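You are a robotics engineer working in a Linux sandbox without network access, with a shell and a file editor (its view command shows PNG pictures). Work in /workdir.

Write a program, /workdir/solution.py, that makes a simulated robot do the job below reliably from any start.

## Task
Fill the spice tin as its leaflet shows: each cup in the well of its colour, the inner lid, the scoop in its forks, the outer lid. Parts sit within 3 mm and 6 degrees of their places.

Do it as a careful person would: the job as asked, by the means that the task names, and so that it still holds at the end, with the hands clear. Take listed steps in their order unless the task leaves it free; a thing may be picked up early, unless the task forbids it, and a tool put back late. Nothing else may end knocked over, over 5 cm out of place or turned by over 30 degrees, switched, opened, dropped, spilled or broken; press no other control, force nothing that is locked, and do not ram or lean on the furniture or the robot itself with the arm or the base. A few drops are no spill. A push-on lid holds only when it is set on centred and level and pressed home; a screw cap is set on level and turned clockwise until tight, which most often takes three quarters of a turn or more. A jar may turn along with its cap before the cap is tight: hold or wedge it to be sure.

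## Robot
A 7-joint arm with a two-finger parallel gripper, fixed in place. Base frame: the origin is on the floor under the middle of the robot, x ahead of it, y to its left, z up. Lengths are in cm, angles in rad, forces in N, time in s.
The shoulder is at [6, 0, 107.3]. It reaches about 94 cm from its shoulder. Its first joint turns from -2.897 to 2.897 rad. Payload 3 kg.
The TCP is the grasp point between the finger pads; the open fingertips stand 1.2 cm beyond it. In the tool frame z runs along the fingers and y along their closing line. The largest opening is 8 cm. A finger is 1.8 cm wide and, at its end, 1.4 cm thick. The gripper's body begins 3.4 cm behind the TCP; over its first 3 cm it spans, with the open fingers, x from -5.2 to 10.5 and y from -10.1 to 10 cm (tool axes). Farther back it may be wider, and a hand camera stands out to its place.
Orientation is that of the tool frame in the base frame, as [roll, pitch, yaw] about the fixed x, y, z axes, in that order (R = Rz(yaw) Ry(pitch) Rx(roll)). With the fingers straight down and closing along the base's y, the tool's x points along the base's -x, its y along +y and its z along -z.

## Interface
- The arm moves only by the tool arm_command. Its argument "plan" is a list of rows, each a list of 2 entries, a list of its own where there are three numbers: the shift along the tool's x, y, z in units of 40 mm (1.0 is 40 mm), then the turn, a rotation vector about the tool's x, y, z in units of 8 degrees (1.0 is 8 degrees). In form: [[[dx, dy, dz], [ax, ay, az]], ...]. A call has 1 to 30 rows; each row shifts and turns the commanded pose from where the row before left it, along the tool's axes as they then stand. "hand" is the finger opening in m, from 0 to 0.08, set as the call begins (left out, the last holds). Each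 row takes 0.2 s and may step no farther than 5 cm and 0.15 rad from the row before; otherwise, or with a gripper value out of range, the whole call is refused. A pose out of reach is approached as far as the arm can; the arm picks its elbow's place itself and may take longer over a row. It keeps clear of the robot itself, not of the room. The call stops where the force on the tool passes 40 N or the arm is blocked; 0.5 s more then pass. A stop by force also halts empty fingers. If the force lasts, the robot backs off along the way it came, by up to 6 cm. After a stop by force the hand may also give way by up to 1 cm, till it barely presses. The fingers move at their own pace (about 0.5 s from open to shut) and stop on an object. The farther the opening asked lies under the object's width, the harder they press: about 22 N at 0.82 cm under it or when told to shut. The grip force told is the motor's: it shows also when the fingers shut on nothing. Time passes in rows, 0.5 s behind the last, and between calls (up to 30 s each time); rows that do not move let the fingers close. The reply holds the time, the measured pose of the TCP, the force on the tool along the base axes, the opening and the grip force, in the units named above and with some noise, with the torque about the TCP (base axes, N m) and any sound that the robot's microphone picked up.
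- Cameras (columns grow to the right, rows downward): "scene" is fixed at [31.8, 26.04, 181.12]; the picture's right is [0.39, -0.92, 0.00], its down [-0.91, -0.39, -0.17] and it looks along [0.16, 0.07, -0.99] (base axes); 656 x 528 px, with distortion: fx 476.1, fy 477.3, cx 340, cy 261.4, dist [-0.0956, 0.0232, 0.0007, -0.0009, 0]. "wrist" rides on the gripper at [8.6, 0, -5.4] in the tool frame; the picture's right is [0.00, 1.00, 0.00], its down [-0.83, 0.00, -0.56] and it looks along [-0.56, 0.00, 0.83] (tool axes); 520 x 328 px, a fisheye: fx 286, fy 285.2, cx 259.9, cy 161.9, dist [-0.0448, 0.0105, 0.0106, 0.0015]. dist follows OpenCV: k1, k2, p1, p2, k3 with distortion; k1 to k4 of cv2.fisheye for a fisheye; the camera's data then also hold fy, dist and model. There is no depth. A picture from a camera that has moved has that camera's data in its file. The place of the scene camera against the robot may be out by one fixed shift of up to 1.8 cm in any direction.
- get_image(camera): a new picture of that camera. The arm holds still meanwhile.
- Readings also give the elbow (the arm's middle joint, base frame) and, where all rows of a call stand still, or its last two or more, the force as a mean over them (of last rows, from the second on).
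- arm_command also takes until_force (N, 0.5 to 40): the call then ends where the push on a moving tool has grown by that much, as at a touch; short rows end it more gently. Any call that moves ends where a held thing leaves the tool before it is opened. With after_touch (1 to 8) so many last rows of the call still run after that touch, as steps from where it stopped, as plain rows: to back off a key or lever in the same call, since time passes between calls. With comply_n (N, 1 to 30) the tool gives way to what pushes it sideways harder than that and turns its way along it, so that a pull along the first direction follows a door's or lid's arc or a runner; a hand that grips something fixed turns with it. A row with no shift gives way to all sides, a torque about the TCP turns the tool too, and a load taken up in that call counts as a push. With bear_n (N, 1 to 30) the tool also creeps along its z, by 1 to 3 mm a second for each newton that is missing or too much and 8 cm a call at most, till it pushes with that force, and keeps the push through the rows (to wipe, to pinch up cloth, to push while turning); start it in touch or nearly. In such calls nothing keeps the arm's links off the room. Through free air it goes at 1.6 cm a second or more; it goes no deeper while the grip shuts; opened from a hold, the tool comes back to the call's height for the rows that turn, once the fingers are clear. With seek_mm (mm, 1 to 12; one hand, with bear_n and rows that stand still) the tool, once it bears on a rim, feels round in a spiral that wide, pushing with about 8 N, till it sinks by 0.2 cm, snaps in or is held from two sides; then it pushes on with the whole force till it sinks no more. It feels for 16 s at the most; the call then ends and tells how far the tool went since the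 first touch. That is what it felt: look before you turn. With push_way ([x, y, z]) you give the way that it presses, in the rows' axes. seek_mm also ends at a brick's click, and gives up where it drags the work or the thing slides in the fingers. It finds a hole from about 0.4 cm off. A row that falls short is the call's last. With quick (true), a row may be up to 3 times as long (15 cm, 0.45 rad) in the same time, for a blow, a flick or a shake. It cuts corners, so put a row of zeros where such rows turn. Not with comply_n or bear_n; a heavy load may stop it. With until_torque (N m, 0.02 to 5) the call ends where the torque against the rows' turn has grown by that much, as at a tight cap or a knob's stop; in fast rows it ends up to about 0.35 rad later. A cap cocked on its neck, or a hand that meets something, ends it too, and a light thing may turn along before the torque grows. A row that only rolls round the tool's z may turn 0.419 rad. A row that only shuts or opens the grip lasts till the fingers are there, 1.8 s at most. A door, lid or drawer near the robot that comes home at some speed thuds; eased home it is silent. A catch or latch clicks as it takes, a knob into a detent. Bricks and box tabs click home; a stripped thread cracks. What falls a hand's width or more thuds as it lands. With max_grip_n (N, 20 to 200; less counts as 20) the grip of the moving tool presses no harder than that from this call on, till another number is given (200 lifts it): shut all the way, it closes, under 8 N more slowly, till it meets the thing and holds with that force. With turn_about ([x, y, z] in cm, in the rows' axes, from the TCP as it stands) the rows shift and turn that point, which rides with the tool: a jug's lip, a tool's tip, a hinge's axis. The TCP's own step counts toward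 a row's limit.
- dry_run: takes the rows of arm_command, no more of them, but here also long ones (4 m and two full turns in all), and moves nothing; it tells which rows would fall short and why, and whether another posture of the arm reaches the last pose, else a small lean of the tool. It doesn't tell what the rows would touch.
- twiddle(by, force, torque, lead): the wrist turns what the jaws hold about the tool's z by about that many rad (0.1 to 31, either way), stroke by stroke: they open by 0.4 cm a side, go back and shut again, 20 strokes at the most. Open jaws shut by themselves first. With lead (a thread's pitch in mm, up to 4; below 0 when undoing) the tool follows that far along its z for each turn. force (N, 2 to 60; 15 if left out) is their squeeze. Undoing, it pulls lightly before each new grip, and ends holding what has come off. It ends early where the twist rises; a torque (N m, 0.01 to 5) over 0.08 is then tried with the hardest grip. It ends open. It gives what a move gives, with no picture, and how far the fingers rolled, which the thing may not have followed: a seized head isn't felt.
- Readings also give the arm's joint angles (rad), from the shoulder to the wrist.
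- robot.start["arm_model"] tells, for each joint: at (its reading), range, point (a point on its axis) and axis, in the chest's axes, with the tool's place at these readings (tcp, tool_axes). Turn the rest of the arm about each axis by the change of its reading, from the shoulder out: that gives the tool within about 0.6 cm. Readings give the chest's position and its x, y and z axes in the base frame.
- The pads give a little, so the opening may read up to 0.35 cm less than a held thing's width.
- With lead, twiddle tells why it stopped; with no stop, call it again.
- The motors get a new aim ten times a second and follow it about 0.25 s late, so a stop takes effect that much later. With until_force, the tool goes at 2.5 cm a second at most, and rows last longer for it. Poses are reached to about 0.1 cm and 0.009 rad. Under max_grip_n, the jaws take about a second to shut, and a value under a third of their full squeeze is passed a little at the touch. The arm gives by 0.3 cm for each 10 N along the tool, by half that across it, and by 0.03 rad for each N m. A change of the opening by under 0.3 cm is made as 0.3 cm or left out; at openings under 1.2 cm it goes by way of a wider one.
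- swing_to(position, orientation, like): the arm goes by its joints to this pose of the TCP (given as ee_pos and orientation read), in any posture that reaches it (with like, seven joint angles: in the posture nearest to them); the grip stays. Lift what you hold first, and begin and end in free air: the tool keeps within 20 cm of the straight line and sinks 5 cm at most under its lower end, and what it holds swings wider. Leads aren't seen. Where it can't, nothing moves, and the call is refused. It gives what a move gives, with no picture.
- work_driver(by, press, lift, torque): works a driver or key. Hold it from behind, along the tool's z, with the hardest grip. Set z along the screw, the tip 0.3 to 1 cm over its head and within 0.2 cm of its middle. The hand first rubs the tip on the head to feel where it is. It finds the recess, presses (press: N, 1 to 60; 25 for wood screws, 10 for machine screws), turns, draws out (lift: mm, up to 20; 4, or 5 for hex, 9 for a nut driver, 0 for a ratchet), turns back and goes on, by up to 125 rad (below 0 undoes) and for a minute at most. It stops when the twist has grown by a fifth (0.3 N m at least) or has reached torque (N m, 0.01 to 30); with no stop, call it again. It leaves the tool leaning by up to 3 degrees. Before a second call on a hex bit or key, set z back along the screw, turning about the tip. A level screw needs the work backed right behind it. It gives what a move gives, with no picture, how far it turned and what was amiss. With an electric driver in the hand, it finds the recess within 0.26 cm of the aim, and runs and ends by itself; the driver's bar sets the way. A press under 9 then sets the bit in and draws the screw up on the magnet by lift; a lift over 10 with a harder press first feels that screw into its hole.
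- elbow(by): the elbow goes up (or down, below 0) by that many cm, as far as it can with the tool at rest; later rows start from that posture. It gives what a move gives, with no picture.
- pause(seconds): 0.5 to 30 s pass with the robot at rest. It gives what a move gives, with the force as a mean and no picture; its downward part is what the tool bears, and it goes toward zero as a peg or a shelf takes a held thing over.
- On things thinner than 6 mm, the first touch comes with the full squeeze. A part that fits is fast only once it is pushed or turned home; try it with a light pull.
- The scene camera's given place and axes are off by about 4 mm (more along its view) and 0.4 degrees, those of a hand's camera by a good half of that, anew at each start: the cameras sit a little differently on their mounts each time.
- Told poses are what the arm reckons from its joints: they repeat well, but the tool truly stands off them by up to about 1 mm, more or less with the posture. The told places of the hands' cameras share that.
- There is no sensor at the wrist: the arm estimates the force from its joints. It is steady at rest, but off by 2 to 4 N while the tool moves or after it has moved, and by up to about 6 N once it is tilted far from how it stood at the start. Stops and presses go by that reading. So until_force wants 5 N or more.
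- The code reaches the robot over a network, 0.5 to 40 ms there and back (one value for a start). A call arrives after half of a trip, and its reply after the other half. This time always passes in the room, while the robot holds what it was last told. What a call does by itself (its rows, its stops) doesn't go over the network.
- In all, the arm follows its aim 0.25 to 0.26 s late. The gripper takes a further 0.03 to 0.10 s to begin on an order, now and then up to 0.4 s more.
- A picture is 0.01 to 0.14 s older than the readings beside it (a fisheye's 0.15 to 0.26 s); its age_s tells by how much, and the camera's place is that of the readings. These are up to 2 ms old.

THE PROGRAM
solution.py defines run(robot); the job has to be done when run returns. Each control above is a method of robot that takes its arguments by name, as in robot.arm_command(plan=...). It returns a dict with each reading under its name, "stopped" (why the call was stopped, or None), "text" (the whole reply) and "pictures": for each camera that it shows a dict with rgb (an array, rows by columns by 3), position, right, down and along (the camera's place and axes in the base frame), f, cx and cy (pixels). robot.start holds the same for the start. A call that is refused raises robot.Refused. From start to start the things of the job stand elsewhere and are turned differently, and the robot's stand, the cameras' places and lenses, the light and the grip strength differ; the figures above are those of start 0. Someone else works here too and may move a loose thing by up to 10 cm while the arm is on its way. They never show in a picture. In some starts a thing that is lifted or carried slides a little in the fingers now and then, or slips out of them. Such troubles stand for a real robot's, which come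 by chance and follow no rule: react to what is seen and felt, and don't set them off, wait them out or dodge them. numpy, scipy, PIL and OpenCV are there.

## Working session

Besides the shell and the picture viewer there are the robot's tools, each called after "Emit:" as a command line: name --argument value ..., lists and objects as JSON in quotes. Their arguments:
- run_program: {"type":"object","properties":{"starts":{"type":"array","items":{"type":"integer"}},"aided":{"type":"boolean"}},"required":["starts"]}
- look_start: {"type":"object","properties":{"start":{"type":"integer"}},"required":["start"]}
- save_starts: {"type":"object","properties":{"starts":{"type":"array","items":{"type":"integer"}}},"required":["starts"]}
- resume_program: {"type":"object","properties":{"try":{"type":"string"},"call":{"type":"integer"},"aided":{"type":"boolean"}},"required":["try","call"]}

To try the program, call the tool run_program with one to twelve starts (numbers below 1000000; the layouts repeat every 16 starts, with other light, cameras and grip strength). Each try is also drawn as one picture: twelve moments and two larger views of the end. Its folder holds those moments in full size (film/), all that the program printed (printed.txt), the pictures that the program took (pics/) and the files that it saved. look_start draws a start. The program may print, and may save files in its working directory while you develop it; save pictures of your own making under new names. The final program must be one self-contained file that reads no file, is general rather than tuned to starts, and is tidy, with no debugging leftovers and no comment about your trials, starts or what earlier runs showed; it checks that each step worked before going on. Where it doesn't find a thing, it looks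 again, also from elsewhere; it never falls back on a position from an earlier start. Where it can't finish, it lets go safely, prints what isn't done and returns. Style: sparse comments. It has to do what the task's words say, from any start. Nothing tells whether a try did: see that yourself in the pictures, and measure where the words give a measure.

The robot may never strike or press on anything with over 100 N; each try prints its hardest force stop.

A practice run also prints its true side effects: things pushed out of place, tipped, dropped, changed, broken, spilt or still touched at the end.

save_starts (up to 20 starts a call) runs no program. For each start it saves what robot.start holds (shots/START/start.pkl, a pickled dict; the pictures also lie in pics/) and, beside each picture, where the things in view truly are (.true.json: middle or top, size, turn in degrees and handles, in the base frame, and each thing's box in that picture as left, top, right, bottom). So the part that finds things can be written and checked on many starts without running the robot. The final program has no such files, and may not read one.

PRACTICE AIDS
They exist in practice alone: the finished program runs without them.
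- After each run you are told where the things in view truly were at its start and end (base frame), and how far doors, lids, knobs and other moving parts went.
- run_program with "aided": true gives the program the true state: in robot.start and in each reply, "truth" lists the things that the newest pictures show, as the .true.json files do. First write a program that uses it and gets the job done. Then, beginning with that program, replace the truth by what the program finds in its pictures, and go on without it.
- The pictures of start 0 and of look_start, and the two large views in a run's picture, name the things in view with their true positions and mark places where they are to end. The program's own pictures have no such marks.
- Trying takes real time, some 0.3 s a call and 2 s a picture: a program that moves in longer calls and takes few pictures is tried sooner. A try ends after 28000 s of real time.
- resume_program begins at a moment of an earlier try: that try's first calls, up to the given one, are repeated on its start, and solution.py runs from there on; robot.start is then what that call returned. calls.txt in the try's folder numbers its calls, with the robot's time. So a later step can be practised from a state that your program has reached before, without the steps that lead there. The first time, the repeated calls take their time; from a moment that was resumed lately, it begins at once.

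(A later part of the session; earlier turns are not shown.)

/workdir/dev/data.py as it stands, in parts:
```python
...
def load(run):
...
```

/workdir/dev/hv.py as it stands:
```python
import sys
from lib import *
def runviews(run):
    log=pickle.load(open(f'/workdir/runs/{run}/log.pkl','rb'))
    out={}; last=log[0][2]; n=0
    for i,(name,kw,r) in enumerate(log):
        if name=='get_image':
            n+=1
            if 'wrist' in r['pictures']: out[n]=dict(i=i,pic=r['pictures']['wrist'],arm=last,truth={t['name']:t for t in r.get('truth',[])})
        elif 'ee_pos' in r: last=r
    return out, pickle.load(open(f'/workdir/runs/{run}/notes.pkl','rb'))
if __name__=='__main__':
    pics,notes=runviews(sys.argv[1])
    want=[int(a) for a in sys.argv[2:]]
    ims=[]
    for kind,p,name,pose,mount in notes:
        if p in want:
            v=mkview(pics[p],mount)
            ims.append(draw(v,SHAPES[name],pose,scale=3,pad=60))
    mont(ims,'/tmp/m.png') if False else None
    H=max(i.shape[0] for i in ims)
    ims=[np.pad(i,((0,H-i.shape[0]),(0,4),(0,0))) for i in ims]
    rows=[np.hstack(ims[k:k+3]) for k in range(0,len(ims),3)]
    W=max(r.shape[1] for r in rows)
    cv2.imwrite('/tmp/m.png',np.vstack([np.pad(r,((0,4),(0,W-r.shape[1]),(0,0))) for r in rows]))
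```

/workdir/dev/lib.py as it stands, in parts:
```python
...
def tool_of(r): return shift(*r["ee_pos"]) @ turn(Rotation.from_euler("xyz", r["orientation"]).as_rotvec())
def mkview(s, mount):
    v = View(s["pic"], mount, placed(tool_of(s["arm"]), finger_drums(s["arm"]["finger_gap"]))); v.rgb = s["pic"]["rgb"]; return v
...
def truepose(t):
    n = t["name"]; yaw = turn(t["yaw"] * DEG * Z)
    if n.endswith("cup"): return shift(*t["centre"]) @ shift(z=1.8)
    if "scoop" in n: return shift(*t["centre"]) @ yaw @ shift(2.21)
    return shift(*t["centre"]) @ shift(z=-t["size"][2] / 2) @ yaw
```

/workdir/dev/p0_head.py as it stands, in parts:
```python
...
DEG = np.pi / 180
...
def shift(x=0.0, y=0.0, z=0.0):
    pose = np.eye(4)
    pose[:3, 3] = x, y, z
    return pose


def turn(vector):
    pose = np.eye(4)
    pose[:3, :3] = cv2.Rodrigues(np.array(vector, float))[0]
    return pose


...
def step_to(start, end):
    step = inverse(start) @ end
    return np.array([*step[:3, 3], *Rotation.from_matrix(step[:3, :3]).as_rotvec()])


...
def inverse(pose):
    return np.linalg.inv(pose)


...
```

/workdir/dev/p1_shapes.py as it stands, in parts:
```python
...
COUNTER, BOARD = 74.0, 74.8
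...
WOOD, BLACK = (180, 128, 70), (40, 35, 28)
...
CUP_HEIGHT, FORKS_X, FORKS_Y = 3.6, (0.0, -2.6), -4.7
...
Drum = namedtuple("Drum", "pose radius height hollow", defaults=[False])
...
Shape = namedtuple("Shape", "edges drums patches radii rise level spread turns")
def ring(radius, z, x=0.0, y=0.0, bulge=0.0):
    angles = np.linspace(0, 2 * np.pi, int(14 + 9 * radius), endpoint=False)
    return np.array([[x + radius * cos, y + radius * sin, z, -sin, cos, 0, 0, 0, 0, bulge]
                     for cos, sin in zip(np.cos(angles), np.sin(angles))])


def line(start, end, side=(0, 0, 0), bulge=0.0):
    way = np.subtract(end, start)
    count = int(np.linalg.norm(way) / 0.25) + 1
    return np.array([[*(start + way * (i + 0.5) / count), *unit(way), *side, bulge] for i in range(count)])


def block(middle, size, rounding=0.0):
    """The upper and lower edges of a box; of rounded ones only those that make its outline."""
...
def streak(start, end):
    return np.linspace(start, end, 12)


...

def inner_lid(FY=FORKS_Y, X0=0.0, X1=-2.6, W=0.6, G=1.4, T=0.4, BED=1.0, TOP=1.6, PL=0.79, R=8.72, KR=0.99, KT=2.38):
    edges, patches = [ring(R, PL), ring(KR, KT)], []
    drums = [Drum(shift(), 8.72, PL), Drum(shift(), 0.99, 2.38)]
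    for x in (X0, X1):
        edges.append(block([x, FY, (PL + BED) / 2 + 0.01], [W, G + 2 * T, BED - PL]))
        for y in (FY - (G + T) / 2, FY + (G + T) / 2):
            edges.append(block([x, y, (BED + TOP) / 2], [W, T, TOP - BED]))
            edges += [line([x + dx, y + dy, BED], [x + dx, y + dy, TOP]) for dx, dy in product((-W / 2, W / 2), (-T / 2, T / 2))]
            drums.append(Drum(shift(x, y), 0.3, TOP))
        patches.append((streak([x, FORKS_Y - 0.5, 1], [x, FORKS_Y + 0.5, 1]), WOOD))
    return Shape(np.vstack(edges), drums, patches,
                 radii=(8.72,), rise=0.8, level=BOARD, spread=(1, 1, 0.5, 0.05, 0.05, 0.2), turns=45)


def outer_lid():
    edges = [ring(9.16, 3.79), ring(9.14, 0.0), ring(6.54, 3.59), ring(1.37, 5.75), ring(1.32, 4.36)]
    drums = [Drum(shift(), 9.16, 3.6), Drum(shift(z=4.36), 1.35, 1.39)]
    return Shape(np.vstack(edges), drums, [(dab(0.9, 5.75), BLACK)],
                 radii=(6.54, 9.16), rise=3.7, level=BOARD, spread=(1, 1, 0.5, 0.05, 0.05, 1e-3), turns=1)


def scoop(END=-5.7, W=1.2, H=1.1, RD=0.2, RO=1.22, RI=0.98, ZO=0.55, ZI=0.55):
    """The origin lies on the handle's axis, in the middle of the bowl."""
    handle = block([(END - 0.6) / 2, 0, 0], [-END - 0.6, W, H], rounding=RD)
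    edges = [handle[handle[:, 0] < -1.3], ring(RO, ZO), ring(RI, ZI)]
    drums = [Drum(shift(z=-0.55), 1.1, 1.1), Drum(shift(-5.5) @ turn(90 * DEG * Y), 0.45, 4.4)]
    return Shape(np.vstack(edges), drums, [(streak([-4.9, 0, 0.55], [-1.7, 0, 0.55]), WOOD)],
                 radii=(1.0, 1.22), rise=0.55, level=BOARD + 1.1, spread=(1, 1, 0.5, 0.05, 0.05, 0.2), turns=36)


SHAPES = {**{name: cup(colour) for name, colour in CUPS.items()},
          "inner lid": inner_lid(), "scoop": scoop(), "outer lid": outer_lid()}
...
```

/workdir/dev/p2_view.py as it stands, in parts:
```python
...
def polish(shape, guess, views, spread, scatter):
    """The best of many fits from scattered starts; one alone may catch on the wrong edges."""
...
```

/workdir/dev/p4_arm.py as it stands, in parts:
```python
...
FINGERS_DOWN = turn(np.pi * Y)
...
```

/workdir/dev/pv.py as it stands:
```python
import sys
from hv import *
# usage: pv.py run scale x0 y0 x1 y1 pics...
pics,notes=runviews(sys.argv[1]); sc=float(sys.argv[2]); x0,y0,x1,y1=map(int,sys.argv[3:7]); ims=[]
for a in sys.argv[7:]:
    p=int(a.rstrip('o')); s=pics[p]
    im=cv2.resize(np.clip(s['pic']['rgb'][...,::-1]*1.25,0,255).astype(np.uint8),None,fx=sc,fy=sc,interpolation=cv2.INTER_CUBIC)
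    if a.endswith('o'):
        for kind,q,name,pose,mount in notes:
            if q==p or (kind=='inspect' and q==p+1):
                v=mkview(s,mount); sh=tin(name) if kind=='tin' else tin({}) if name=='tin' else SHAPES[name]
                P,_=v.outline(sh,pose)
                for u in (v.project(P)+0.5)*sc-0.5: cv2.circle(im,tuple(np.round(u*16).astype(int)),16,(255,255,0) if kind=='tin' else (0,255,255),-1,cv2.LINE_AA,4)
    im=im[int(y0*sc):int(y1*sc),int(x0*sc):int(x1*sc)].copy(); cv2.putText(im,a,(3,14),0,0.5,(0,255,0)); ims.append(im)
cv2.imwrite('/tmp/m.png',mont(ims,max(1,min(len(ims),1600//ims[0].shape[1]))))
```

```bash
cd /workdir && python - <<'E'
import json
t=json.load(open('start0/pics/000_scene.true.json')) if __import__('os').path.exists('start0/pics/000_scene.true.json') else None
import glob
f=glob.glob('shots/0/pics/*scene*.true.json') or glob.glob('shots/0/*scene*.true.json')
print(f)
t=json.load(open(f[0]))
for x in (t if isinstance(t,list) else t.get('things',t)):
    if any(w in x['name'] for w in ('scoop','lid','tin')): print(x)
E
grep -n "scoop" runs/010_start6/debug.txt | head -30; sed -n '/inspect scoop/,$p' runs/010_start6/debug.txt | head -40
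```

```text
['shots/0/pics/000_scene.true.json']
{'name': 'round spice tin', 'centre': [53.0, 28.9, 76.4], 'size': [18.4, 18.4, 4.8], 'yaw': 51.0, 'tilt': 0, 'foot_top_z': [74.0, 78.8], 'box': [325, 209, 408, 291]}
{'name': 'inner lid', 'centre': [42.9, 67.6, 75.9], 'size': [17.5, 17.5, 2.4], 'yaw': 25.0, 'tilt': 5, 'foot_top_z': [73.7, 78.1], 'box': [155, 192, 229, 266]}
{'name': 'wooden spice scoop', 'centre': [34.3, 49.5, 75.9], 'size': [7.0, 2.4, 1.1], 'yaw': -44.0, 'tilt': 0, 'foot_top_z': [75.4, 76.5], 'box': [232, 283, 262, 301]}
{'name': 'outer lid', 'centre': [79.8, 16.2, 77.7], 'size': [18.4, 18.4, 5.8], 'yaw': -45.0, 'tilt': 0, 'foot_top_z': [74.8, 80.6], 'box': [420, 124, 503, 207]}
{'name': 'tiffin lid', 'centre': [16.4, 58.5, 75.4], 'size': [8.9, 8.9, 2.8], 'yaw': 135.0, 'tilt': 0, 'foot_top_z': [74.0, 76.8], 'box': [158, 332, 198, 373]}
{'name': 'red tiffin tin', 'centre': [5.4, 62.3, 76.3], 'size': [8.8, 8.8, 4.6], 'yaw': -45.0, 'tilt': 0, 'foot_top_z': [74.0, 78.6], 'box': [114, 371, 162, 416]}
94:[273 p82] inspect scoop true [35.2, 62.5, 75.9] err [ 0.   -0.08 -0.  ] tilt 0.9/0 dyaw 1.2 score 0.71
95:[273 p82]   grasp scoop [-3.51  0.    0.8 ] lean 1 twist -108 stretch 61.0
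97:[283 p84]   took scoop gap 1.10 last look 0.59
100:[296 p87] inspect scoop true [35.4, 62.4, 75.9] err [ 0.01 -0.01 -0.02] tilt 1.0/0 dyaw 1.0 score 0.73
101:[296 p87]   grasp scoop [-3.51  0.    0.8 ] lean 1 twist -108 stretch 61.0
103:[306 p89]   took scoop gap 1.10 last look 0.63
106:[320 p92] inspect scoop true [35.5, 62.4, 75.9] err [ 0.01 -0.01  0.  ] tilt 1.3/0 dyaw 1.5 score 0.75
107:[320 p92]   grasp scoop [-3.51  0.    0.8 ] lean 1 twist -108 stretch 61.0
109:[330 p94]   took scoop gap 1.10 last look 0.63
116:[351 p99] inspect scoop true [35.8, 62.3, 75.9] err [ 0.03 -0.07 -0.01] tilt 0.6/0 dyaw 1.0 score 0.71
117:[351 p99]   grasp scoop [-3.51  0.    0.8 ] lean 1 twist -108 stretch 61.3
119:[362 p101]   took scoop gap 1.10 last look 0.60
126:[383 p106] inspect scoop true [36.0, 62.1, 75.9] err [-0.01 -0.   -0.01] tilt 0.9/0 dyaw 1.2 score 0.73
127:[383 p106]   grasp scoop [-3.51  0.    0.8 ] lean 1 twist -108 stretch 61.0
129:[393 p108]   took scoop gap 1.10 last look 0.60
137:[414 p113] inspect scoop true [36.2, 62.0, 75.9] err [-0.01 -0.   -0.03] tilt 1.3/0 dyaw 1.5 score 0.71
138:[414 p113]   grasp scoop [-3.51  0.    0.8 ] lean 1 twist -108 stretch 60.9
140:[424 p115]   took scoop gap 1.10 last look 0.56
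[273 p82] inspect scoop true [35.2, 62.5, 75.9] err [ 0.   -0.08 -0.  ] tilt 0.9/0 dyaw 1.2 score 0.71
[273 p82]   grasp scoop [-3.51  0.    0.8 ] lean 1 twist -108 stretch 61.0
[282 p84]   hand tool in part [-3.28  0.01  0.71] rot [0.   0.45 0.08] score 0.60 gap 1.10 true [35.2, 62.5, 76.0] err [-0.15  0.12 -0.04] tilt 0.6/0 dyaw 0.7
[283 p84]   took scoop gap 1.10 last look 0.59
[286 p85]   hand tool in part [-3.29  0.03  0.67] rot [0.02 0.38 0.08] score 0.61 gap 1.10 true [35.4, 62.3, 83.1] err [-0.24  0.1  -0.02] tilt 1.0/1 dyaw 0.7
[288 p85]   lower height 0.06 twist -109 stretch 61.1 off [0.06 0.1 ] F [1.8, 0.9, -0.2]
[296 p87] inspect scoop true [35.4, 62.4, 75.9] err [ 0.01 -0.01 -0.02] tilt 1.0/0 dyaw 1.0 score 0.73
[296 p87]   grasp scoop [-3.51  0.    0.8 ] lean 1 twist -108 stretch 61.0
[305 p89]   hand tool in part [-3.27  0.04  0.69] rot [-0.03  0.75  0.49] score 0.65 gap 1.10 true [35.4, 62.4, 76.0] err [-0.21  0.09  0.03] tilt 0.9/0 dyaw -0.0
[306 p89]   took scoop gap 1.10 last look 0.63
[309 p90]   hand tool in part [-3.45  0.06  0.69] rot [-0.06 -0.67  0.55] score 0.65 gap 1.10 true [35.6, 62.3, 83.1] err [-0.1  -0.   -0.03] tilt 1.7/1 dyaw 0.4
[312 p90]   lower height 0.10 twist -109 stretch 61.3 off [0.04 0.04] F [1.4, 0.1, 0.7]
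[320 p92] inspect scoop true [35.5, 62.4, 75.9] err [ 0.01 -0.01  0.  ] tilt 1.3/0 dyaw 1.5 score 0.75
[320 p92]   grasp scoop [-3.51  0.    0.8 ] lean 1 twist -108 stretch 61.0
[329 p94]   hand tool in part [-3.4   0.03  0.79] rot [-0.02 -0.68  0.14] score 0.64 gap 1.10 true [35.5, 62.4, 76.0] err [-0.04  0.03 -0.05] tilt 1.5/0 dyaw -0.2
[330 p94]   took scoop gap 1.10 last look 0.63
[332 p95]   hand tool in part [-3.21  0.03  0.81] rot [-0.06  1.21  0.24] score 0.59 gap 1.10 true [53.8, 37.2, 83.1] err [-0.13 -0.24 -0.02] tilt 1.9/2 dyaw -0.1
[332 p95]   tin true [49.6, 39.2, 76.4] err [-0.03 -0.04 -0.04] tilt 0.3/0 dyaw 1.8 score 0.63
[334 p96]   hand tool in part [-3.1   0.07  0.72] rot [-0.1   0.82  0.47] score 0.63 gap 1.10 true [53.9, 37.4, 81.6] err [-0.09 -0.33  0.15] tilt 0.2/1 dyaw 0.5
[337 p96]   lower height 0.63 twist 28 stretch 51.5 off [ 0.05 -0.  ] F [0.9, -0.4, 0.7]
[341 p97]   hand tool in part [-3.19  0.04  0.79] rot [-0.12  0.57  0.21] score 0.62 gap 1.10 true [35.9, 62.2, 83.0] err [-0.22  0.13  0.02] tilt 1.2/1 dyaw 0.6
[343 p97]   lower height 0.04 twist -109 stretch 61.0 off [-0.01  0.05] F [0.2, 1.2, 0.7]
[351 p99] inspect scoop true [35.8, 62.3, 75.9] err [ 0.03 -0.07 -0.01] tilt 0.6/0 dyaw 1.0 score 0.71
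[351 p99]   grasp scoop [-3.51  0.    0.8 ] lean 1 twist -108 stretch 61.3
[361 p101]   hand tool in part [-3.34  0.04  0.74] rot [ 0.01 -0.06  0.38] score 0.63 gap 1.10 true [35.8, 62.2, 76.0] err [-0.14  0.15 -0.01] tilt 0.2/0 dyaw 0.1
[362 p101]   took scoop gap 1.10 last look 0.60
[364 p102]   hand tool in part [-3.23  0.05  0.72] rot [0.02 0.48 0.42] score 0.53 gap 1.10 true [53.9, 37.4, 82.9] err [-0.12 -0.35  0.09] tilt 0.8/0 dyaw 0.0
[364 p102]   tin true [49.6, 39.2, 76.4] err [ 0.01 -0.01 -0.04] tilt 0.3/0 dyaw 1.8 score 0.59
[366 p103]   hand tool in part [-3.21  0.05  0.66] rot [0.02 0.2  0.37] score 0.59 gap 1.10 true [54.0, 37.4, 81.5] err [-0.16 -0.3   0.17] tilt 0.1/0 dyaw 0.5
[369 p103]   lower height 0.70 twist 28 stretch 51.3 off [0.05 0.02] F [1.7, 0.9, -0.2]
[373 p104]   hand tool in part [-3.33  0.04  0.73] rot [ 0.02 -0.17  0.24] score 0.64 gap 1.10 true [36.2, 62.1, 82.9] err [-0.23  0.09  0.08] tilt 0.9/1 dyaw 0.5
[375 p104]   lower height 0.09 twist -109 stretch 61.3 off [-0.01  0.09] F [1.3, -0.1, 0.4]
[383 p106] inspect scoop true [36.0, 62.1, 75.9] err [-0.01 -0.   -0.01] tilt 0.9/0 dyaw 1.2 score 0.73
[383 p106]   grasp scoop [-3.51  0.    0.8 ] lean 1 twist -108 stretch 61.0
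[392 p108]   hand tool in part [-3.29  0.03  0.71] rot [-0.03  0.26  0.38] score 0.61 gap 1.10 true [36.0, 62.2, 76.0] err [-0.17  0.05 -0.06] tilt 0.8/1 dyaw -0.1
[393 p108]   took scoop gap 1.10 last look 0.60
[395 p109]   hand tool in part [-3.27  0.04  0.66] rot [-0.04 -0.37  0.45] score 0.63 gap 1.10 true [53.9, 37.4, 83.0] err [-0.01 -0.18  0.07] tilt 0.8/0 dyaw 0.6
[395 p109]   tin true [49.6, 39.2, 76.4] err [ 0.04 -0.03 -0.06] tilt 0.3/0 dyaw 0.7 score 0.59
[397 p110]   hand tool in part [-3.09  0.02  0.59] rot [-0.02  0.22  0.42] score 0.60 gap 1.10 true [53.9, 37.3, 81.7] err [-0.11 -0.34  0.06] tilt 0.7/1 dyaw 0.2
[400 p110] SOUND ['stopped in row 2: the force on the tool passed its limit at 40 N (the readings are from after the stop); the commanded pose is now the measured one']
```

```bash
cd /workdir/dev && python - <<'E'
s=open('p1_shapes.py').read()
a=s.index('def inner_lid('); b=s.index('def outer_lid(')
s=s[:a]+'''def inner_lid():
    edges, drums, patches = [ring(8.73, 0.79), ring(0.99, 2.38)], [Drum(shift(), 8.73, 0.79), Drum(shift(), 0.99, 2.38)], []
    for x in FORKS_X:
        edges.append(block([x, FORKS_Y, 0.93], [0.59, 2.18, 0.24]))
        patches.append((streak([x, FORKS_Y - 0.5, 1.05], [x, FORKS_Y + 0.5, 1.05]), WOOD))
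        for y in (FORKS_Y - 0.89, FORKS_Y + 0.89):
            corners = product((x - 0.295, x + 0.295), (y - 0.2, y + 0.2))
            edges += [block([x, y, 1.335], [0.59, 0.4, 0.57]), *(line([*xy, 1.05], [*xy, 1.62]) for xy in corners)]
            drums.append(Drum(shift(x, y), 0.3, 1.62))
    return Shape(np.vstack(edges), drums, patches,
                 radii=(8.73,), rise=0.8, level=BOARD, spread=(1, 1, 0.5, 0.05, 0.05, 0.2), turns=45)


'''+s[b:]
a=s.index('def scoop('); b=s.index('SHAPES = ')
s=s[:a]+'''def scoop():
    """The origin lies on the handle's axis, in the middle of the bowl."""
    handle = block([-3.14, 0, 0], [5.08, 1.2, 1.05], rounding=0.2)
    edges = [handle[handle[:, 0] < -1.3], ring(1.22, 0.52), ring(0.98, 0.55)]
    drums = [Drum(shift(z=-0.55), 1.1, 1.1), Drum(shift(-5.5) @ turn(90 * DEG * Y), 0.45, 4.4)]
    return Shape(np.vstack(edges), drums, [(streak([-4.9, 0, 0.55], [-1.7, 0, 0.55]), WOOD)],
                 radii=(1.0, 1.22), rise=0.55, level=BOARD + 1.1, spread=(1, 1, 0.5, 0.05, 0.05, 0.2), turns=36)


'''+s[b:]
open('p1_shapes.py','w').write(s)
E
ls /tmp/mounts.pkl && export OMP_NUM_THREADS=1 OPENBLAS_NUM_THREADS=1 && time python t12.py | cut -c1-330; python pv.py 010_start6 3 130 60 390 328 83 84 85 95 96 97
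```

```text
/tmp/mounts.pkl
start16 turme 0.0,-0.8 p0 t7>4 | chill 0.0,-0.4 p0 t-3>17 | salt  0.0,-0.4 p0 t5>-45 | musta 0.0,-0.4 p0 t-3>85 | carda 0.3,0.0 p0 t6>73 | cumin -0.3,-0.0 p0 t-46>21 | rose  0.3,0.0 p0 t9>-37 | inner -0.0,2.4 p4 t-7>49 | scoop -3.5,0.8 p0 t-107>24 | outer -0.0,5.3 p0 t3>4
start17 turme 0.0,-0.8 p0 t18>2 | chill -0.0,-0.4 p0 t-27>-84 | salt  0.0,-0.4 p0 t-1>30 | musta -0.0,-0.4 p0 t3>-30 | carda 0.3,0.0 p0 t2>-26 | cumin 0.2,-0.0 p8 t58>87 | rose  -0.3,-0.0 p0 t-3>35 | inner -0.0,2.4 p0 t80>-88 | scoop -3.5,0.8 p0 t68>91 | outer -0.0,5.3 p4 t-7>2
start18 turme 0.0,-0.8 p0 t-6>-2 | chill 0.0,-0.4 p0 t-32>54 | salt  0.0,-0.4 p0 t-37>-2 | musta 0.0,-0.4 p0 t-14>-57 | carda -0.3,-0.0 p0 t-2>-67 | cumin -0.3,-0.0 p0 t2>63 | rose  0.3,0.0 p0 t-1>-2 | inner -0.0,2.5 p0 t11>-2 | scoop -3.5,0.8 p0 t-115>61 | outer -0.0,5.3 p0 t-6>-2
start19 turme 0.0,-0.8 p0 t-3>-6 | chill 0.0,-0.4 p0 t-6>-7 | salt  0.0,-0.4 p0 t0>-61 | musta 0.0,-0.4 p0 t6>50 | carda -0.3,-0.0 p0 t96>59 | cumin 0.3,0.0 p0 t2>-5 | rose  -0.3,-0.0 p0 t-3>-71 | inner -0.1,2.4 p20 t-11>99 | scoop -3.5,0.8 p0 t60>-10 | outer 0.0,5.3 p0 t3>-6
_start4 cardamom cup tilt 19.5 23 yaw 39.4 | rose petal cup tilt 20.4 15 yaw 131.5 | turme 0.0,-0.8 p0 t-7>6 | chill 0.0,-0.4 p0 t-4>-80 | salt  0.0,-0.4 p0 t-3>33 | musta 0.0,-0.4 p0 t-11>-26 | carda 0.3,0.0 p0 t30>-22 | cumin -0.3,-0.0 p0 t4>-89 | rose  -0.3,0.0 p0 t30>39 | inner 0.0,2.5 p0 t-18>6 | scoop -3.5,0.8 p0 t68>95 | 
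start21 turme 0.0,-0.8 p0 t-6>-7 | chill 0.0,-0.4 p0 t6>-7 | salt  -0.0,-0.4 p0 t1>-72 | musta 0.0,-0.4 p0 t2>57 | carda 0.3,0.0 p0 t-7>49 | cumin -0.3,-0.0 p0 t3>-8 | rose  0.3,0.0 p0 t26>-62 | inner 0.0,2.5 p0 t78>-82 | scoop -3.5,0.8 p0 t-117>-3 | outer 0.0,5.3 p0 t-6>-7
_start6 salt cup tilt 3.2 0 yaw -156.0 | turme 0.0,-0.8 p0 t-9>6 | chill 0.0,-0.4 p0 t7>19 | salt  -0.0,-0.4 p0 t3>-43 | musta 0.0,-0.4 p0 t-7>87 | carda 0.3,0.0 p0 t3>75 | cumin -0.3,-0.0 p0 t-2>24 | rose  0.3,0.0 p0 t-4>-35 | inner -0.0,2.4 p4 t-45>81 | scoop -3.5,0.8 p0 t-109>26 | outer 0.4,5.4 p40 t174>6
start23 turme 0.0,-0.8 p0 t-7>-2 | chill -0.0,-0.4 p0 t36>-87 | salt  0.0,-0.4 p0 t25>26 | musta 0.0,-0.4 p0 t6>-35 | carda 0.3,-0.0 p4 t84>-29 | cumin 0.3,0.0 p0 t5>83 | rose  -0.3,-0.0 p0 t72>31 | inner -0.0,2.4 p0 t43>-32 | scoop -3.5,0.8 p0 t59>87 | outer -0.0,5.3 p0 t7>-2
start24 turme 0.0,-0.8 p0 t4>-7 | chill 0.0,-0.4 p0 t-2>62 | salt  0.0,-0.4 p0 t-39>9 | musta 0.0,-0.4 p0 t-1>-48 | carda -0.3,-0.0 p0 t5>-58 | cumin -0.3,-0.0 p0 t-6>74 | rose  0.3,0.0 p0 t5>7 | inner 0.0,2.4 p0 t88>-82 | scoop -3.5,0.8 p0 t66>-109 | outer 0.0,5.3 p0 t1>-7
start25 turme -0.0,-0.8 p0 t-4>-5 | chill 0.0,-0.4 p0 t-23>11 | salt  0.0,-0.4 p0 t3>-46 | musta -0.0,-0.4 p0 t-12>65 | carda -0.3,-0.0 p0 t-4>76 | cumin 0.3,0.0 p0 t-13>9 | rose  -0.3,-0.0 p0 t4>-55 | inner -0.0,2.5 p0 t27>-35 | scoop -3.5,0.8 p0 t68>5 | outer -0.2,5.5 p24 t-1>-5
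start10 turme 0.1,-0.4 p8 t-36>2 | chill 0.0,-0.4 p0 t-35>-83 | salt  0.0,-0.4 p0 t3>29 | musta 0.0,-0.4 p0 t-62>-31 | carda 0.3,0.0 p0 t-5>-26 | cumin 0.3,0.0 p0 t20>86 | rose  -0.3,0.0 p0 t87>35 | inner 0.0,2.4 p0 t-9>17 | scoop -3.5,0.8 p0 t61>91 | outer -0.2,5.5 p16 t-8>2
start27 turme 0.1,-0.4 p8 t7>4 | chill 0.0,-0.4 p0 t-5>85 | salt  0.0,-0.4 p0 t2>17 | musta 0.0,-0.4 p0 t-27>-46 | carda 0.3,0.0 p0 t-3>-37 | cumin 0.3,0.0 p0 t-5>72 | rose  -0.3,-0.0 p0 t-1>21 | inner -0.0,2.5 p0 t-5>19 | scoop -3.5,0.8 p0 t57>76 | outer -0.0,5.3 p0 t-6>4
start28 turme -0.0,-0.8 p0 t-1>-3 | chill -0.0,-0.4 p0 t9>-19 | salt  0.0,-0.4 p0 t-3>-74 | musta 0.0,-0.4 p0 t-0>39 | carda -0.3,-0.0 p0 t1>46 | cumin 0.3,-0.0 p4 t4>-16 | rose  -0.3,-0.0 p0 t-7>-82 | inner 0.0,2.4 p0 t48>-48 | scoop -3.5,0.8 p0 t75>-21 | outer -0.2,5.5 p16 t-1>-3
start29 turme 0.0,-0.8 p0 t5>5 | chill 0.0,-0.4 p0 t-1>89 | salt  0.0,-0.4 p0 t-32>39 | musta 0.0,-0.4 p0 t14>-23 | carda -0.3,-0.0 p0 t-1>-28 | cumin 0.3,0.0 p0 t-6>-79 | rose  0.3,0.0 p0 t6>32 | inner -0.0,2.5 p0 t-55>50 | scoop -3.5,0.8 p0 t73>-84 | outer -0.0,5.3 p4 t-6>5
start30 cardamom cup tilt 20.3 17 yaw 167.3 | turme -0.0,-0.8 p0 t-7>1 | chill 0.0,-0.4 p0 t4>1 | salt  0.0,-0.4 p0 t-5>-55 | musta 0.0,-0.4 p0 t-5>56 | carda -0.3,-0.0 p0 t-50>66 | cumin 0.3,0.0 p0 t7>1 | rose  -0.3,-0.0 p0 t2>-64 | inner 0.0,2.5 p0 t42>-29 | scoop -3.5,0.8 p0 t67>-3 | outer 0.0,5.3 p0 t-7>1
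start15 turme 0.0,-0.8 p0 t5>2 | chill 0.0,-0.4 p0 t-7>-12 | salt  -0.0,-0.4 p0 t25>-80 | musta 0.0,-0.4 p0 t36>52 | carda 0.5,-0.4 p12 t2>42 | cumin -0.1,-0.1 p24 t-5>-15 | rose  0.3,0.0 p0 t7>-67 | inner 0.0,2.4 p0 t-55>62 | scoop -3.5,0.8 p0 t42>172 | outer -0.0,5.3 p0 t-2>2
real	1m20.264s
user	2m32.505s
sys	0m4.817s
```

View /tmp/m.png

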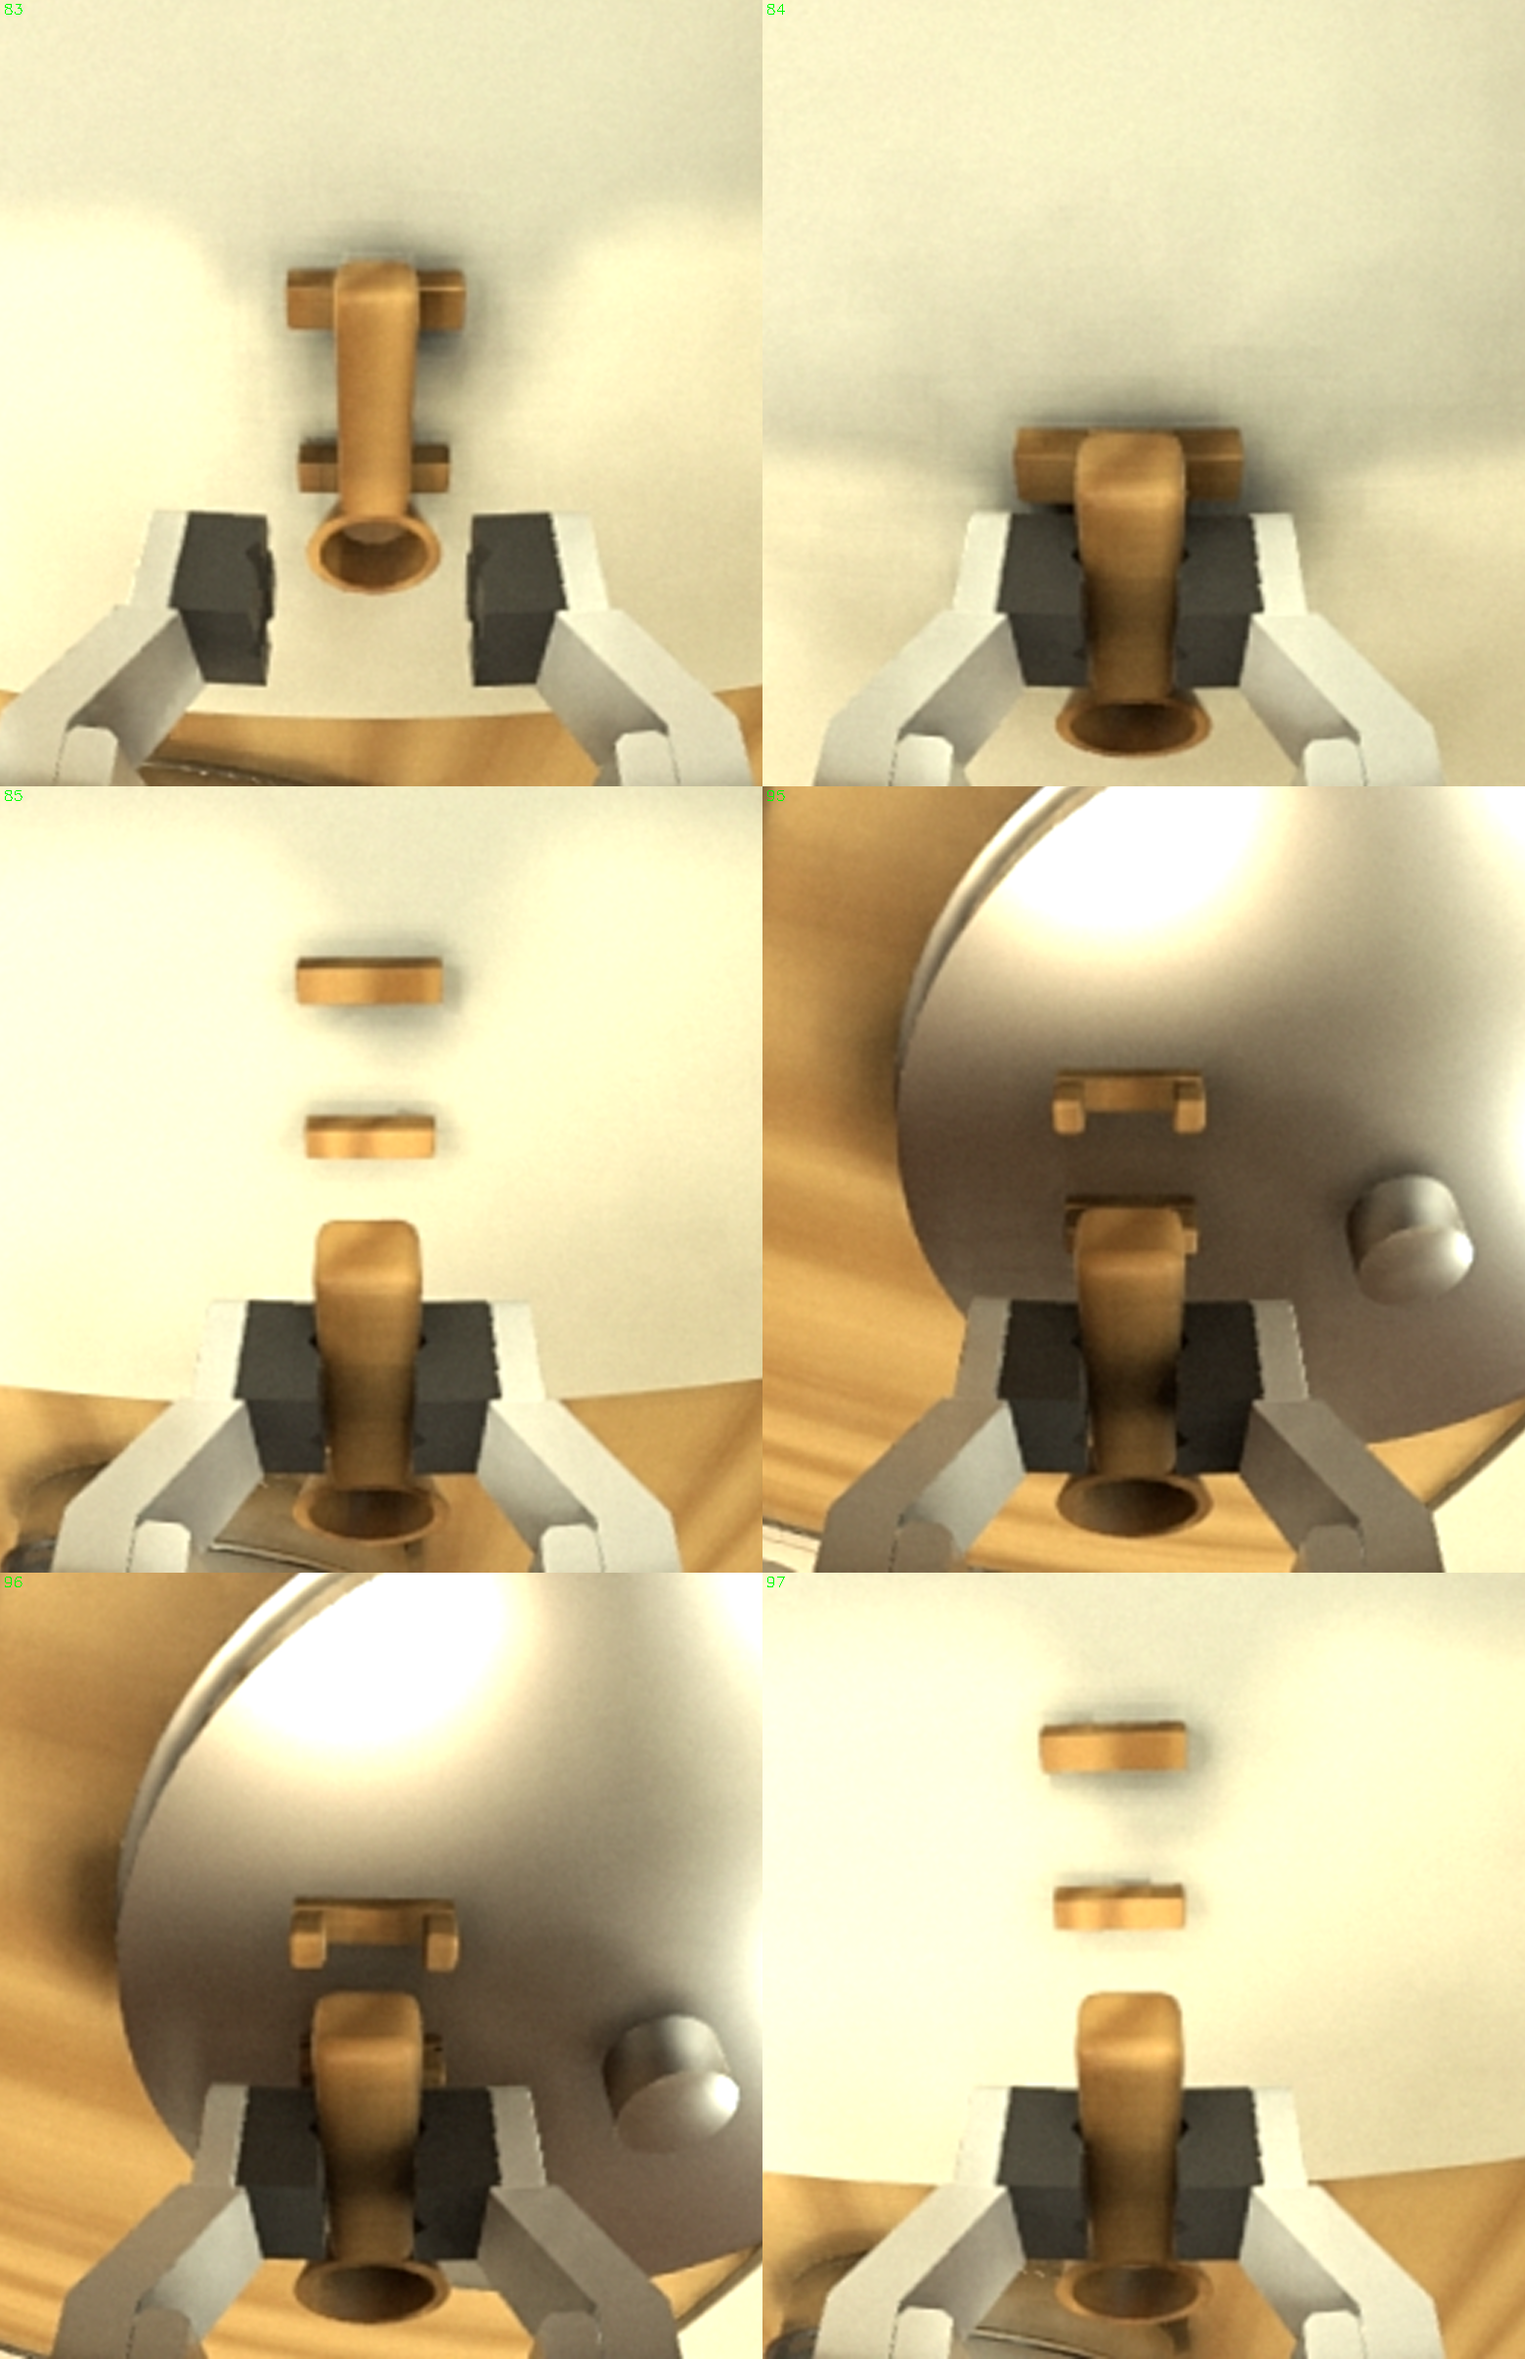

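```bash
cd /workdir/dev && cat > t27.py <<'E'
from hv import *
np.set_printoptions(precision=2, suppress=True, linewidth=200)
for run in ('010_start0','010_start6'):
    pics,notes=runviews(run); mount=notes[0][4]
    for i,(kind,p,nm,pose,_) in enumerate(notes):
        if kind=='hand' and nm=='scoop':
            s=pics[p]; t=s['truth'].get('wooden spice scoop')
            if t is None: continue
            tool=tool_of(s['arm']); T=truepose(t); v=mkview(s,mount)
            out=f"{run[-6:]} p{p} true tool in part {(inverse(T)@tool)[:3,3]}"
            guess=tool@inverse(shift(-3.51,0,0.8)@FINGERS_DOWN)
            if abs(step_to(guess,T)[5])>1: guess=tool@inverse(shift(-3.51,0,0.8)@turn(np.pi*Z)@FINGERS_DOWN)
            for play in [(0.3,0.04,0.3,0.01,0.12,0.01),(0.04,0.04,0.3,0.01,0.12,0.01),(0.01,0.04,0.3,0.01,0.12,0.01)]:
                play=np.array(play); q,sc=polish(SHAPES['scoop'],guess,[v],play,play*(play>0.045))
                out+=f" | {(inverse(q)@tool)[:3,3]} p{step_to(guess,q)[4]/DEG:.1f} {sc:.2f}"
            print(out)
E
python t27.py
```

```text
start0 p84 true tool in part [-3.57  0.09  0.73] | [-3.41  0.05  0.82] p-1.8 0.72 | [-3.47  0.05  0.89] p-2.3 0.69 | [-3.48  0.05  0.89] p-2.4 0.68
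start0 p90 true tool in part [-3.48  0.04  0.85] | [-3.33  0.03  0.83] p-0.5 0.67 | [-3.53  0.04  0.81] p1.2 0.66 | [-3.53  0.04  0.81] p1.2 0.66
start0 p91 true tool in part [-3.49  0.03  0.8 ] | [-3.62  0.05  0.86] p0.8 0.65 | [-3.54  0.05  0.79] p1.3 0.63 | [-3.53  0.05  0.79] p1.3 0.63
start0 p92 true tool in part [-3.45 -0.02  0.84] | [-3.59  0.05  0.83] p0.7 0.63 | [-3.53  0.05  0.78] p1.1 0.62 | [-3.53  0.05  0.78] p1.1 0.62
start0 p93 true tool in part [-3.45 -0.01  0.85] | [-3.6   0.04  0.86] p1.0 0.66 | [-3.5   0.05  0.89] p-0.2 0.64 | [-3.51  0.04  0.89] p-0.2 0.64
start0 p94 true tool in part [-3.42 -0.02  0.78] | [-3.57  0.04  0.83] p0.9 0.65 | [-3.53  0.04  0.8 ] p1.2 0.64 | [-3.53  0.04  0.79] p1.2 0.64
start0 p95 true tool in part [-3.51  0.11  0.71] | [-3.6   0.05  0.84] p0.3 0.58 | [-3.5   0.05  0.86] p-0.9 0.59 | [-3.5   0.05  0.86] p-0.9 0.59
start0 p99 true tool in part [-3.52  0.09  0.73] | [-3.54  0.05  0.79] p1.0 0.61 | [-3.53  0.05  0.78] p1.1 0.61 | [-3.53  0.05  0.78] p1.1 0.61
start0 p100 true tool in part [-3.52 -0.01  1.13] | [-3.29  0.04  0.96] p-2.9 0.55 | [-3.62  0.04  0.99] p5.4 0.62 | [-3.62  0.04  0.99] p5.5 0.62
start0 p101 true tool in part [-3.4  -0.02  1.17] | [-3.45  0.03  1.05] p3.7 0.69 | [-3.6   0.03  1.06] p4.5 0.68 | [-3.6   0.03  1.06] p4.5 0.68
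start0 p102 true tool in part [-3.56  0.01  1.04] | [-3.57  0.03  0.68] p-4.3 0.48 | [-3.52  0.03  0.72] p0.6 0.46 | [-3.52  0.03  0.71] p0.6 0.46
start0 p106 true tool in part [-3.5   0.09  0.8 ] | [-3.58  0.05  0.87] p5.2 0.65 | [-3.6   0.05  0.88] p5.1 0.66 | [-3.6   0.05  0.88] p5.1 0.66
start0 p107 true tool in part [-3.51  0.06  0.84] | [-3.6   0.04  0.89] p4.9 0.61 | [-3.6   0.04  0.89] p4.9 0.61 | [-3.6   0.04  0.89] p4.9 0.61
start0 p111 true tool in part [-3.49  0.04  0.74] | [-3.36  0.03  0.83] p-0.6 0.64 | [-3.52  0.04  0.82] p0.9 0.61 | [-3.52  0.04  0.82] p0.8 0.61
start0 p112 true tool in part [-3.45 -0.1   0.8 ] | [-3.58  0.02  0.85] p0.9 0.68 | [-3.53  0.01  0.81] p1.3 0.66 | [-3.53  0.01  0.81] p1.3 0.66
start0 p113 true tool in part [-3.48 -0.04  0.86] | [-3.56  0.05  0.83] p0.8 0.62 | [-3.53  0.05  0.81] p1.0 0.63 | [-3.52  0.05  0.81] p0.9 0.61
start0 p114 true tool in part [-3.48  0.03  0.75] | [-3.31  0.05  0.91] p-3.4 0.60 | [-3.43  0.04  1.04] p-4.8 0.59 | [-3.43  0.04  1.05] p-4.8 0.60
start0 p115 true tool in part [-3.45  0.06  0.76] | [-3.59  0.07  0.82] p0.6 0.65 | [-3.53  0.06  0.78] p0.9 0.63 | [-3.52  0.07  0.77] p1.0 0.62
start0 p116 true tool in part [-3.45  0.01  0.81] | [-3.56  0.04  0.86] p0.8 0.65 | [-3.53  0.04  0.84] p1.0 0.65 | [-3.52  0.04  0.84] p1.0 0.65
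start0 p117 true tool in part [-3.44 -0.03  0.84] | [-3.55  0.05  0.82] p0.9 0.63 | [-3.53  0.05  0.8 ] p0.9 0.63 | [-3.52  0.05  0.8 ] p1.0 0.62
start0 p118 true tool in part [-3.45 -0.05  0.79] | [-3.56  0.05  0.77] p2.0 0.59 | [-3.54  0.05  0.77] p2.0 0.59 | [-3.54  0.05  0.76] p2.0 0.59
start0 p119 true tool in part [-3.42  0.01  0.85] | [-3.55 -0.01  0.81] p1.5 0.68 | [-3.53 -0.01  0.8 ] p1.6 0.68 | [-3.53 -0.01  0.8 ] p1.6 0.68
start0 p120 true tool in part [-3.45  0.05  0.73] | [-3.54  0.03  0.83] p1.2 0.58 | [-3.53  0.02  0.82] p1.3 0.59 | [-3.53  0.03  0.81] p1.3 0.60
start0 p124 true tool in part [-3.51  0.07  0.84] | [-3.54  0.04  0.81] p1.5 0.65 | [-3.53  0.04  0.8 ] p1.6 0.65 | [-3.53  0.04  0.8 ] p1.6 0.65
start0 p125 true tool in part [-3.47  0.    0.8 ] | [-3.58  0.02  0.85] p1.2 0.60 | [-3.54  0.02  0.81] p1.5 0.61 | [-3.53  0.02  0.81] p1.5 0.61
start0 p126 true tool in part [-3.52 -0.05  0.81] | [-3.56  0.03  0.84] p1.3 0.65 | [-3.54  0.03  0.82] p1.4 0.65 | [-3.53  0.03  0.82] p1.5 0.65
start0 p127 true tool in part [-3.51  0.03  0.73] | [-3.2   0.04  0.87] p-3.5 0.64 | [-3.53  0.04  0.8 ] p1.2 0.63 | [-3.53  0.04  0.8 ] p1.3 0.63
start0 p128 true tool in part [-3.45 -0.04  0.78] | [-3.55  0.06  0.82] p1.0 0.67 | [-3.53  0.06  0.8 ] p1.2 0.66 | [-3.53  0.06  0.8 ] p1.2 0.66
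start0 p129 true tool in part [-3.47  0.02  0.84] | [-3.58  0.04  0.83] p1.0 0.65 | [-3.53  0.05  0.79] p1.3 0.64 | [-3.53  0.05  0.78] p1.3 0.64
start0 p130 true tool in part [-3.52 -0.06  0.8 ] | [-3.58  0.06  0.82] p1.0 0.66 | [-3.53  0.06  0.78] p1.4 0.66 | [-3.53  0.06  0.78] p1.4 0.64
start0 p131 true tool in part [-3.43 -0.04  0.81] | [-3.59  0.04  0.81] p0.9 0.68 | [-3.53  0.04  0.77] p1.3 0.67 | [-3.53  0.04  0.76] p1.3 0.67
start0 p132 true tool in part [-3.45 -0.04  0.77] | [-3.53  0.03  0.81] p1.1 0.67 | [-3.53  0.03  0.81] p1.2 0.70 | [-3.53  0.03  0.81] p1.1 0.70
start0 p133 true tool in part [-3.45  0.06  0.77] | [-3.59  0.05  0.85] p0.6 0.57 | [-3.53  0.05  0.8 ] p0.9 0.55 | [-3.5   0.05  0.74] p-0.8 0.57
start6 p84 true tool in part [-3.48 -0.02  0.66] | [-3.5   0.02  0.76] p-0.5 0.69 | [-3.5   0.02  0.76] p-0.5 0.69 | [-3.5   0.02  0.76] p-0.5 0.69
start6 p85 true tool in part [-3.53 -0.08  0.65] | [-3.51  0.03  0.72] p-0.2 0.63 | [-3.51  0.03  0.71] p-0.2 0.62 | [-3.51  0.03  0.72] p-0.2 0.62
start6 p89 true tool in part [-3.49 -0.05  0.72] | [-3.47  0.04  0.73] p-0.6 0.68 | [-3.5   0.04  0.76] p-0.8 0.69 | [-3.5   0.04  0.76] p-0.9 0.69
start6 p90 true tool in part [-3.51 -0.03  0.7 ] | [-3.53  0.06  0.8 ] p-0.9 0.69 | [-3.5   0.06  0.77] p-0.7 0.69 | [-3.5   0.05  0.77] p-0.7 0.69
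start6 p94 true tool in part [-3.43  0.01  0.77] | [-3.45  0.03  0.86] p-0.7 0.68 | [-3.49  0.03  0.9 ] p-1.0 0.68 | [-3.49  0.03  0.91] p-1.0 0.68
start6 p95 true tool in part [-3.51  0.04  0.75] | [-3.51  0.02  0.9 ] p-1.2 0.62 | [-3.5   0.02  0.89] p-1.1 0.62 | [-3.49  0.02  0.89] p-1.1 0.61
start6 p96 true tool in part [-3.44  0.    0.87] | [-3.42  0.07  0.85] p-1.1 0.65 | [-3.48  0.06  0.9 ] p-1.5 0.64 | [-3.49  0.06  0.91] p-1.6 0.63
start6 p97 true tool in part [-3.43 -0.04  0.83] | [-3.42  0.04  0.89] p-1.0 0.65 | [-3.48  0.04  0.96] p-1.4 0.65 | [-3.49  0.04  0.96] p-1.5 0.65
start6 p101 true tool in part [-3.55  0.05  0.73] | [-3.38  0.04  0.77] p-1.0 0.67 | [-3.51  0.04  0.78] p-0.1 0.65 | [-3.51  0.04  0.78] p-0.1 0.66
start6 p102 true tool in part [-3.61  0.01  0.8 ] | [-3.41  0.04  0.8 ] p-1.2 0.59 | [-3.48  0.04  0.87] p-2.0 0.58 | [-3.48  0.05  0.87] p-2.0 0.58
start6 p103 true tool in part [-3.55  0.06  0.83] | [-3.57  0.04  0.79] p-0.3 0.63 | [-3.52  0.04  0.74] p0.0 0.63 | [-3.51  0.04  0.74] p0.0 0.63
start6 p104 true tool in part [-3.56 -0.08  0.83] | [-3.61  0.04  0.88] p-0.7 0.66 | [-3.52  0.03  0.79] p-0.1 0.64 | [-3.51  0.03  0.79] p-0.0 0.63
start6 p108 true tool in part [-3.46 -0.06  0.65] | [-3.44  0.03  0.73] p-0.3 0.64 | [-3.5   0.03  0.78] p-0.6 0.63 | [-3.5   0.03  0.79] p-0.7 0.62
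start6 p109 true tool in part [-3.44 -0.04  0.74] | [-3.28  0.04  0.7 ] p-1.3 0.65 | [-3.51  0.03  0.76] p-0.3 0.64 | [-3.51  0.03  0.76] p-0.3 0.65
start6 p110 true tool in part [-3.44 -0.02  0.64] | [-3.41  0.02  0.7 ] p-0.3 0.65 | [-3.49  0.02  0.78] p-0.8 0.63 | [-3.5   0.01  0.78] p-0.8 0.63
start6 p111 true tool in part [-3.44 -0.04  0.68] | [-3.44  0.03  0.75] p-0.2 0.65 | [-3.5   0.03  0.8 ] p-0.6 0.65 | [-3.5   0.03  0.8 ] p-0.6 0.65
start6 p115 true tool in part [-3.49 -0.    0.65] | [-3.47  0.03  0.71] p-0.7 0.65 | [-3.5   0.03  0.74] p-0.9 0.64 | [-3.5   0.03  0.74] p-0.9 0.65
start6 p116 true tool in part [-3.54  0.01  0.6 ] | [-3.48  0.03  0.73] p-1.0 0.61 | [-3.5   0.03  0.75] p-1.1 0.61 | [-3.5   0.03  0.75] p-1.1 0.60
start6 p117 true tool in part [-3.42 -0.02  0.7 ] | [-3.45  0.01  0.69] p-0.8 0.60 | [-3.49  0.01  0.72] p-1.1 0.59 | [-3.5   0.01  0.73] p-1.1 0.59
start6 p118 true tool in part [-3.45 -0.01  0.65] | [-3.46  0.01  0.73] p-0.4 0.65 | [-3.5   0.    0.77] p-0.7 0.65 | [-3.5   0.    0.77] p-0.7 0.65
start6 p119 true tool in part [-3.49  0.05  0.65] | [-3.49  0.05  0.69] p0.4 0.66 | [-3.51  0.05  0.7 ] p0.3 0.65 | [-3.51  0.05  0.71] p0.3 0.65
start6 p120 true tool in part [-3.49  0.04  0.67] | [-3.28  0.01  0.64] p-0.6 0.65 | [-3.52  0.01  0.69] p0.4 0.64 | [-3.51  0.01  0.69] p0.4 0.64
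start6 p121 true tool in part [-3.48 -0.01  0.65] | [-3.48  0.01  0.68] p0.2 0.67 | [-3.51  0.02  0.71] p0.0 0.67 | [-3.51  0.02  0.71] p0.0 0.65
start6 p122 true tool in part [-3.47 -0.11  0.67] | [-3.48  0.02  0.69] p0.4 0.63 | [-3.51  0.02  0.71] p0.2 0.63 | [-3.51  0.02  0.72] p0.2 0.63
```

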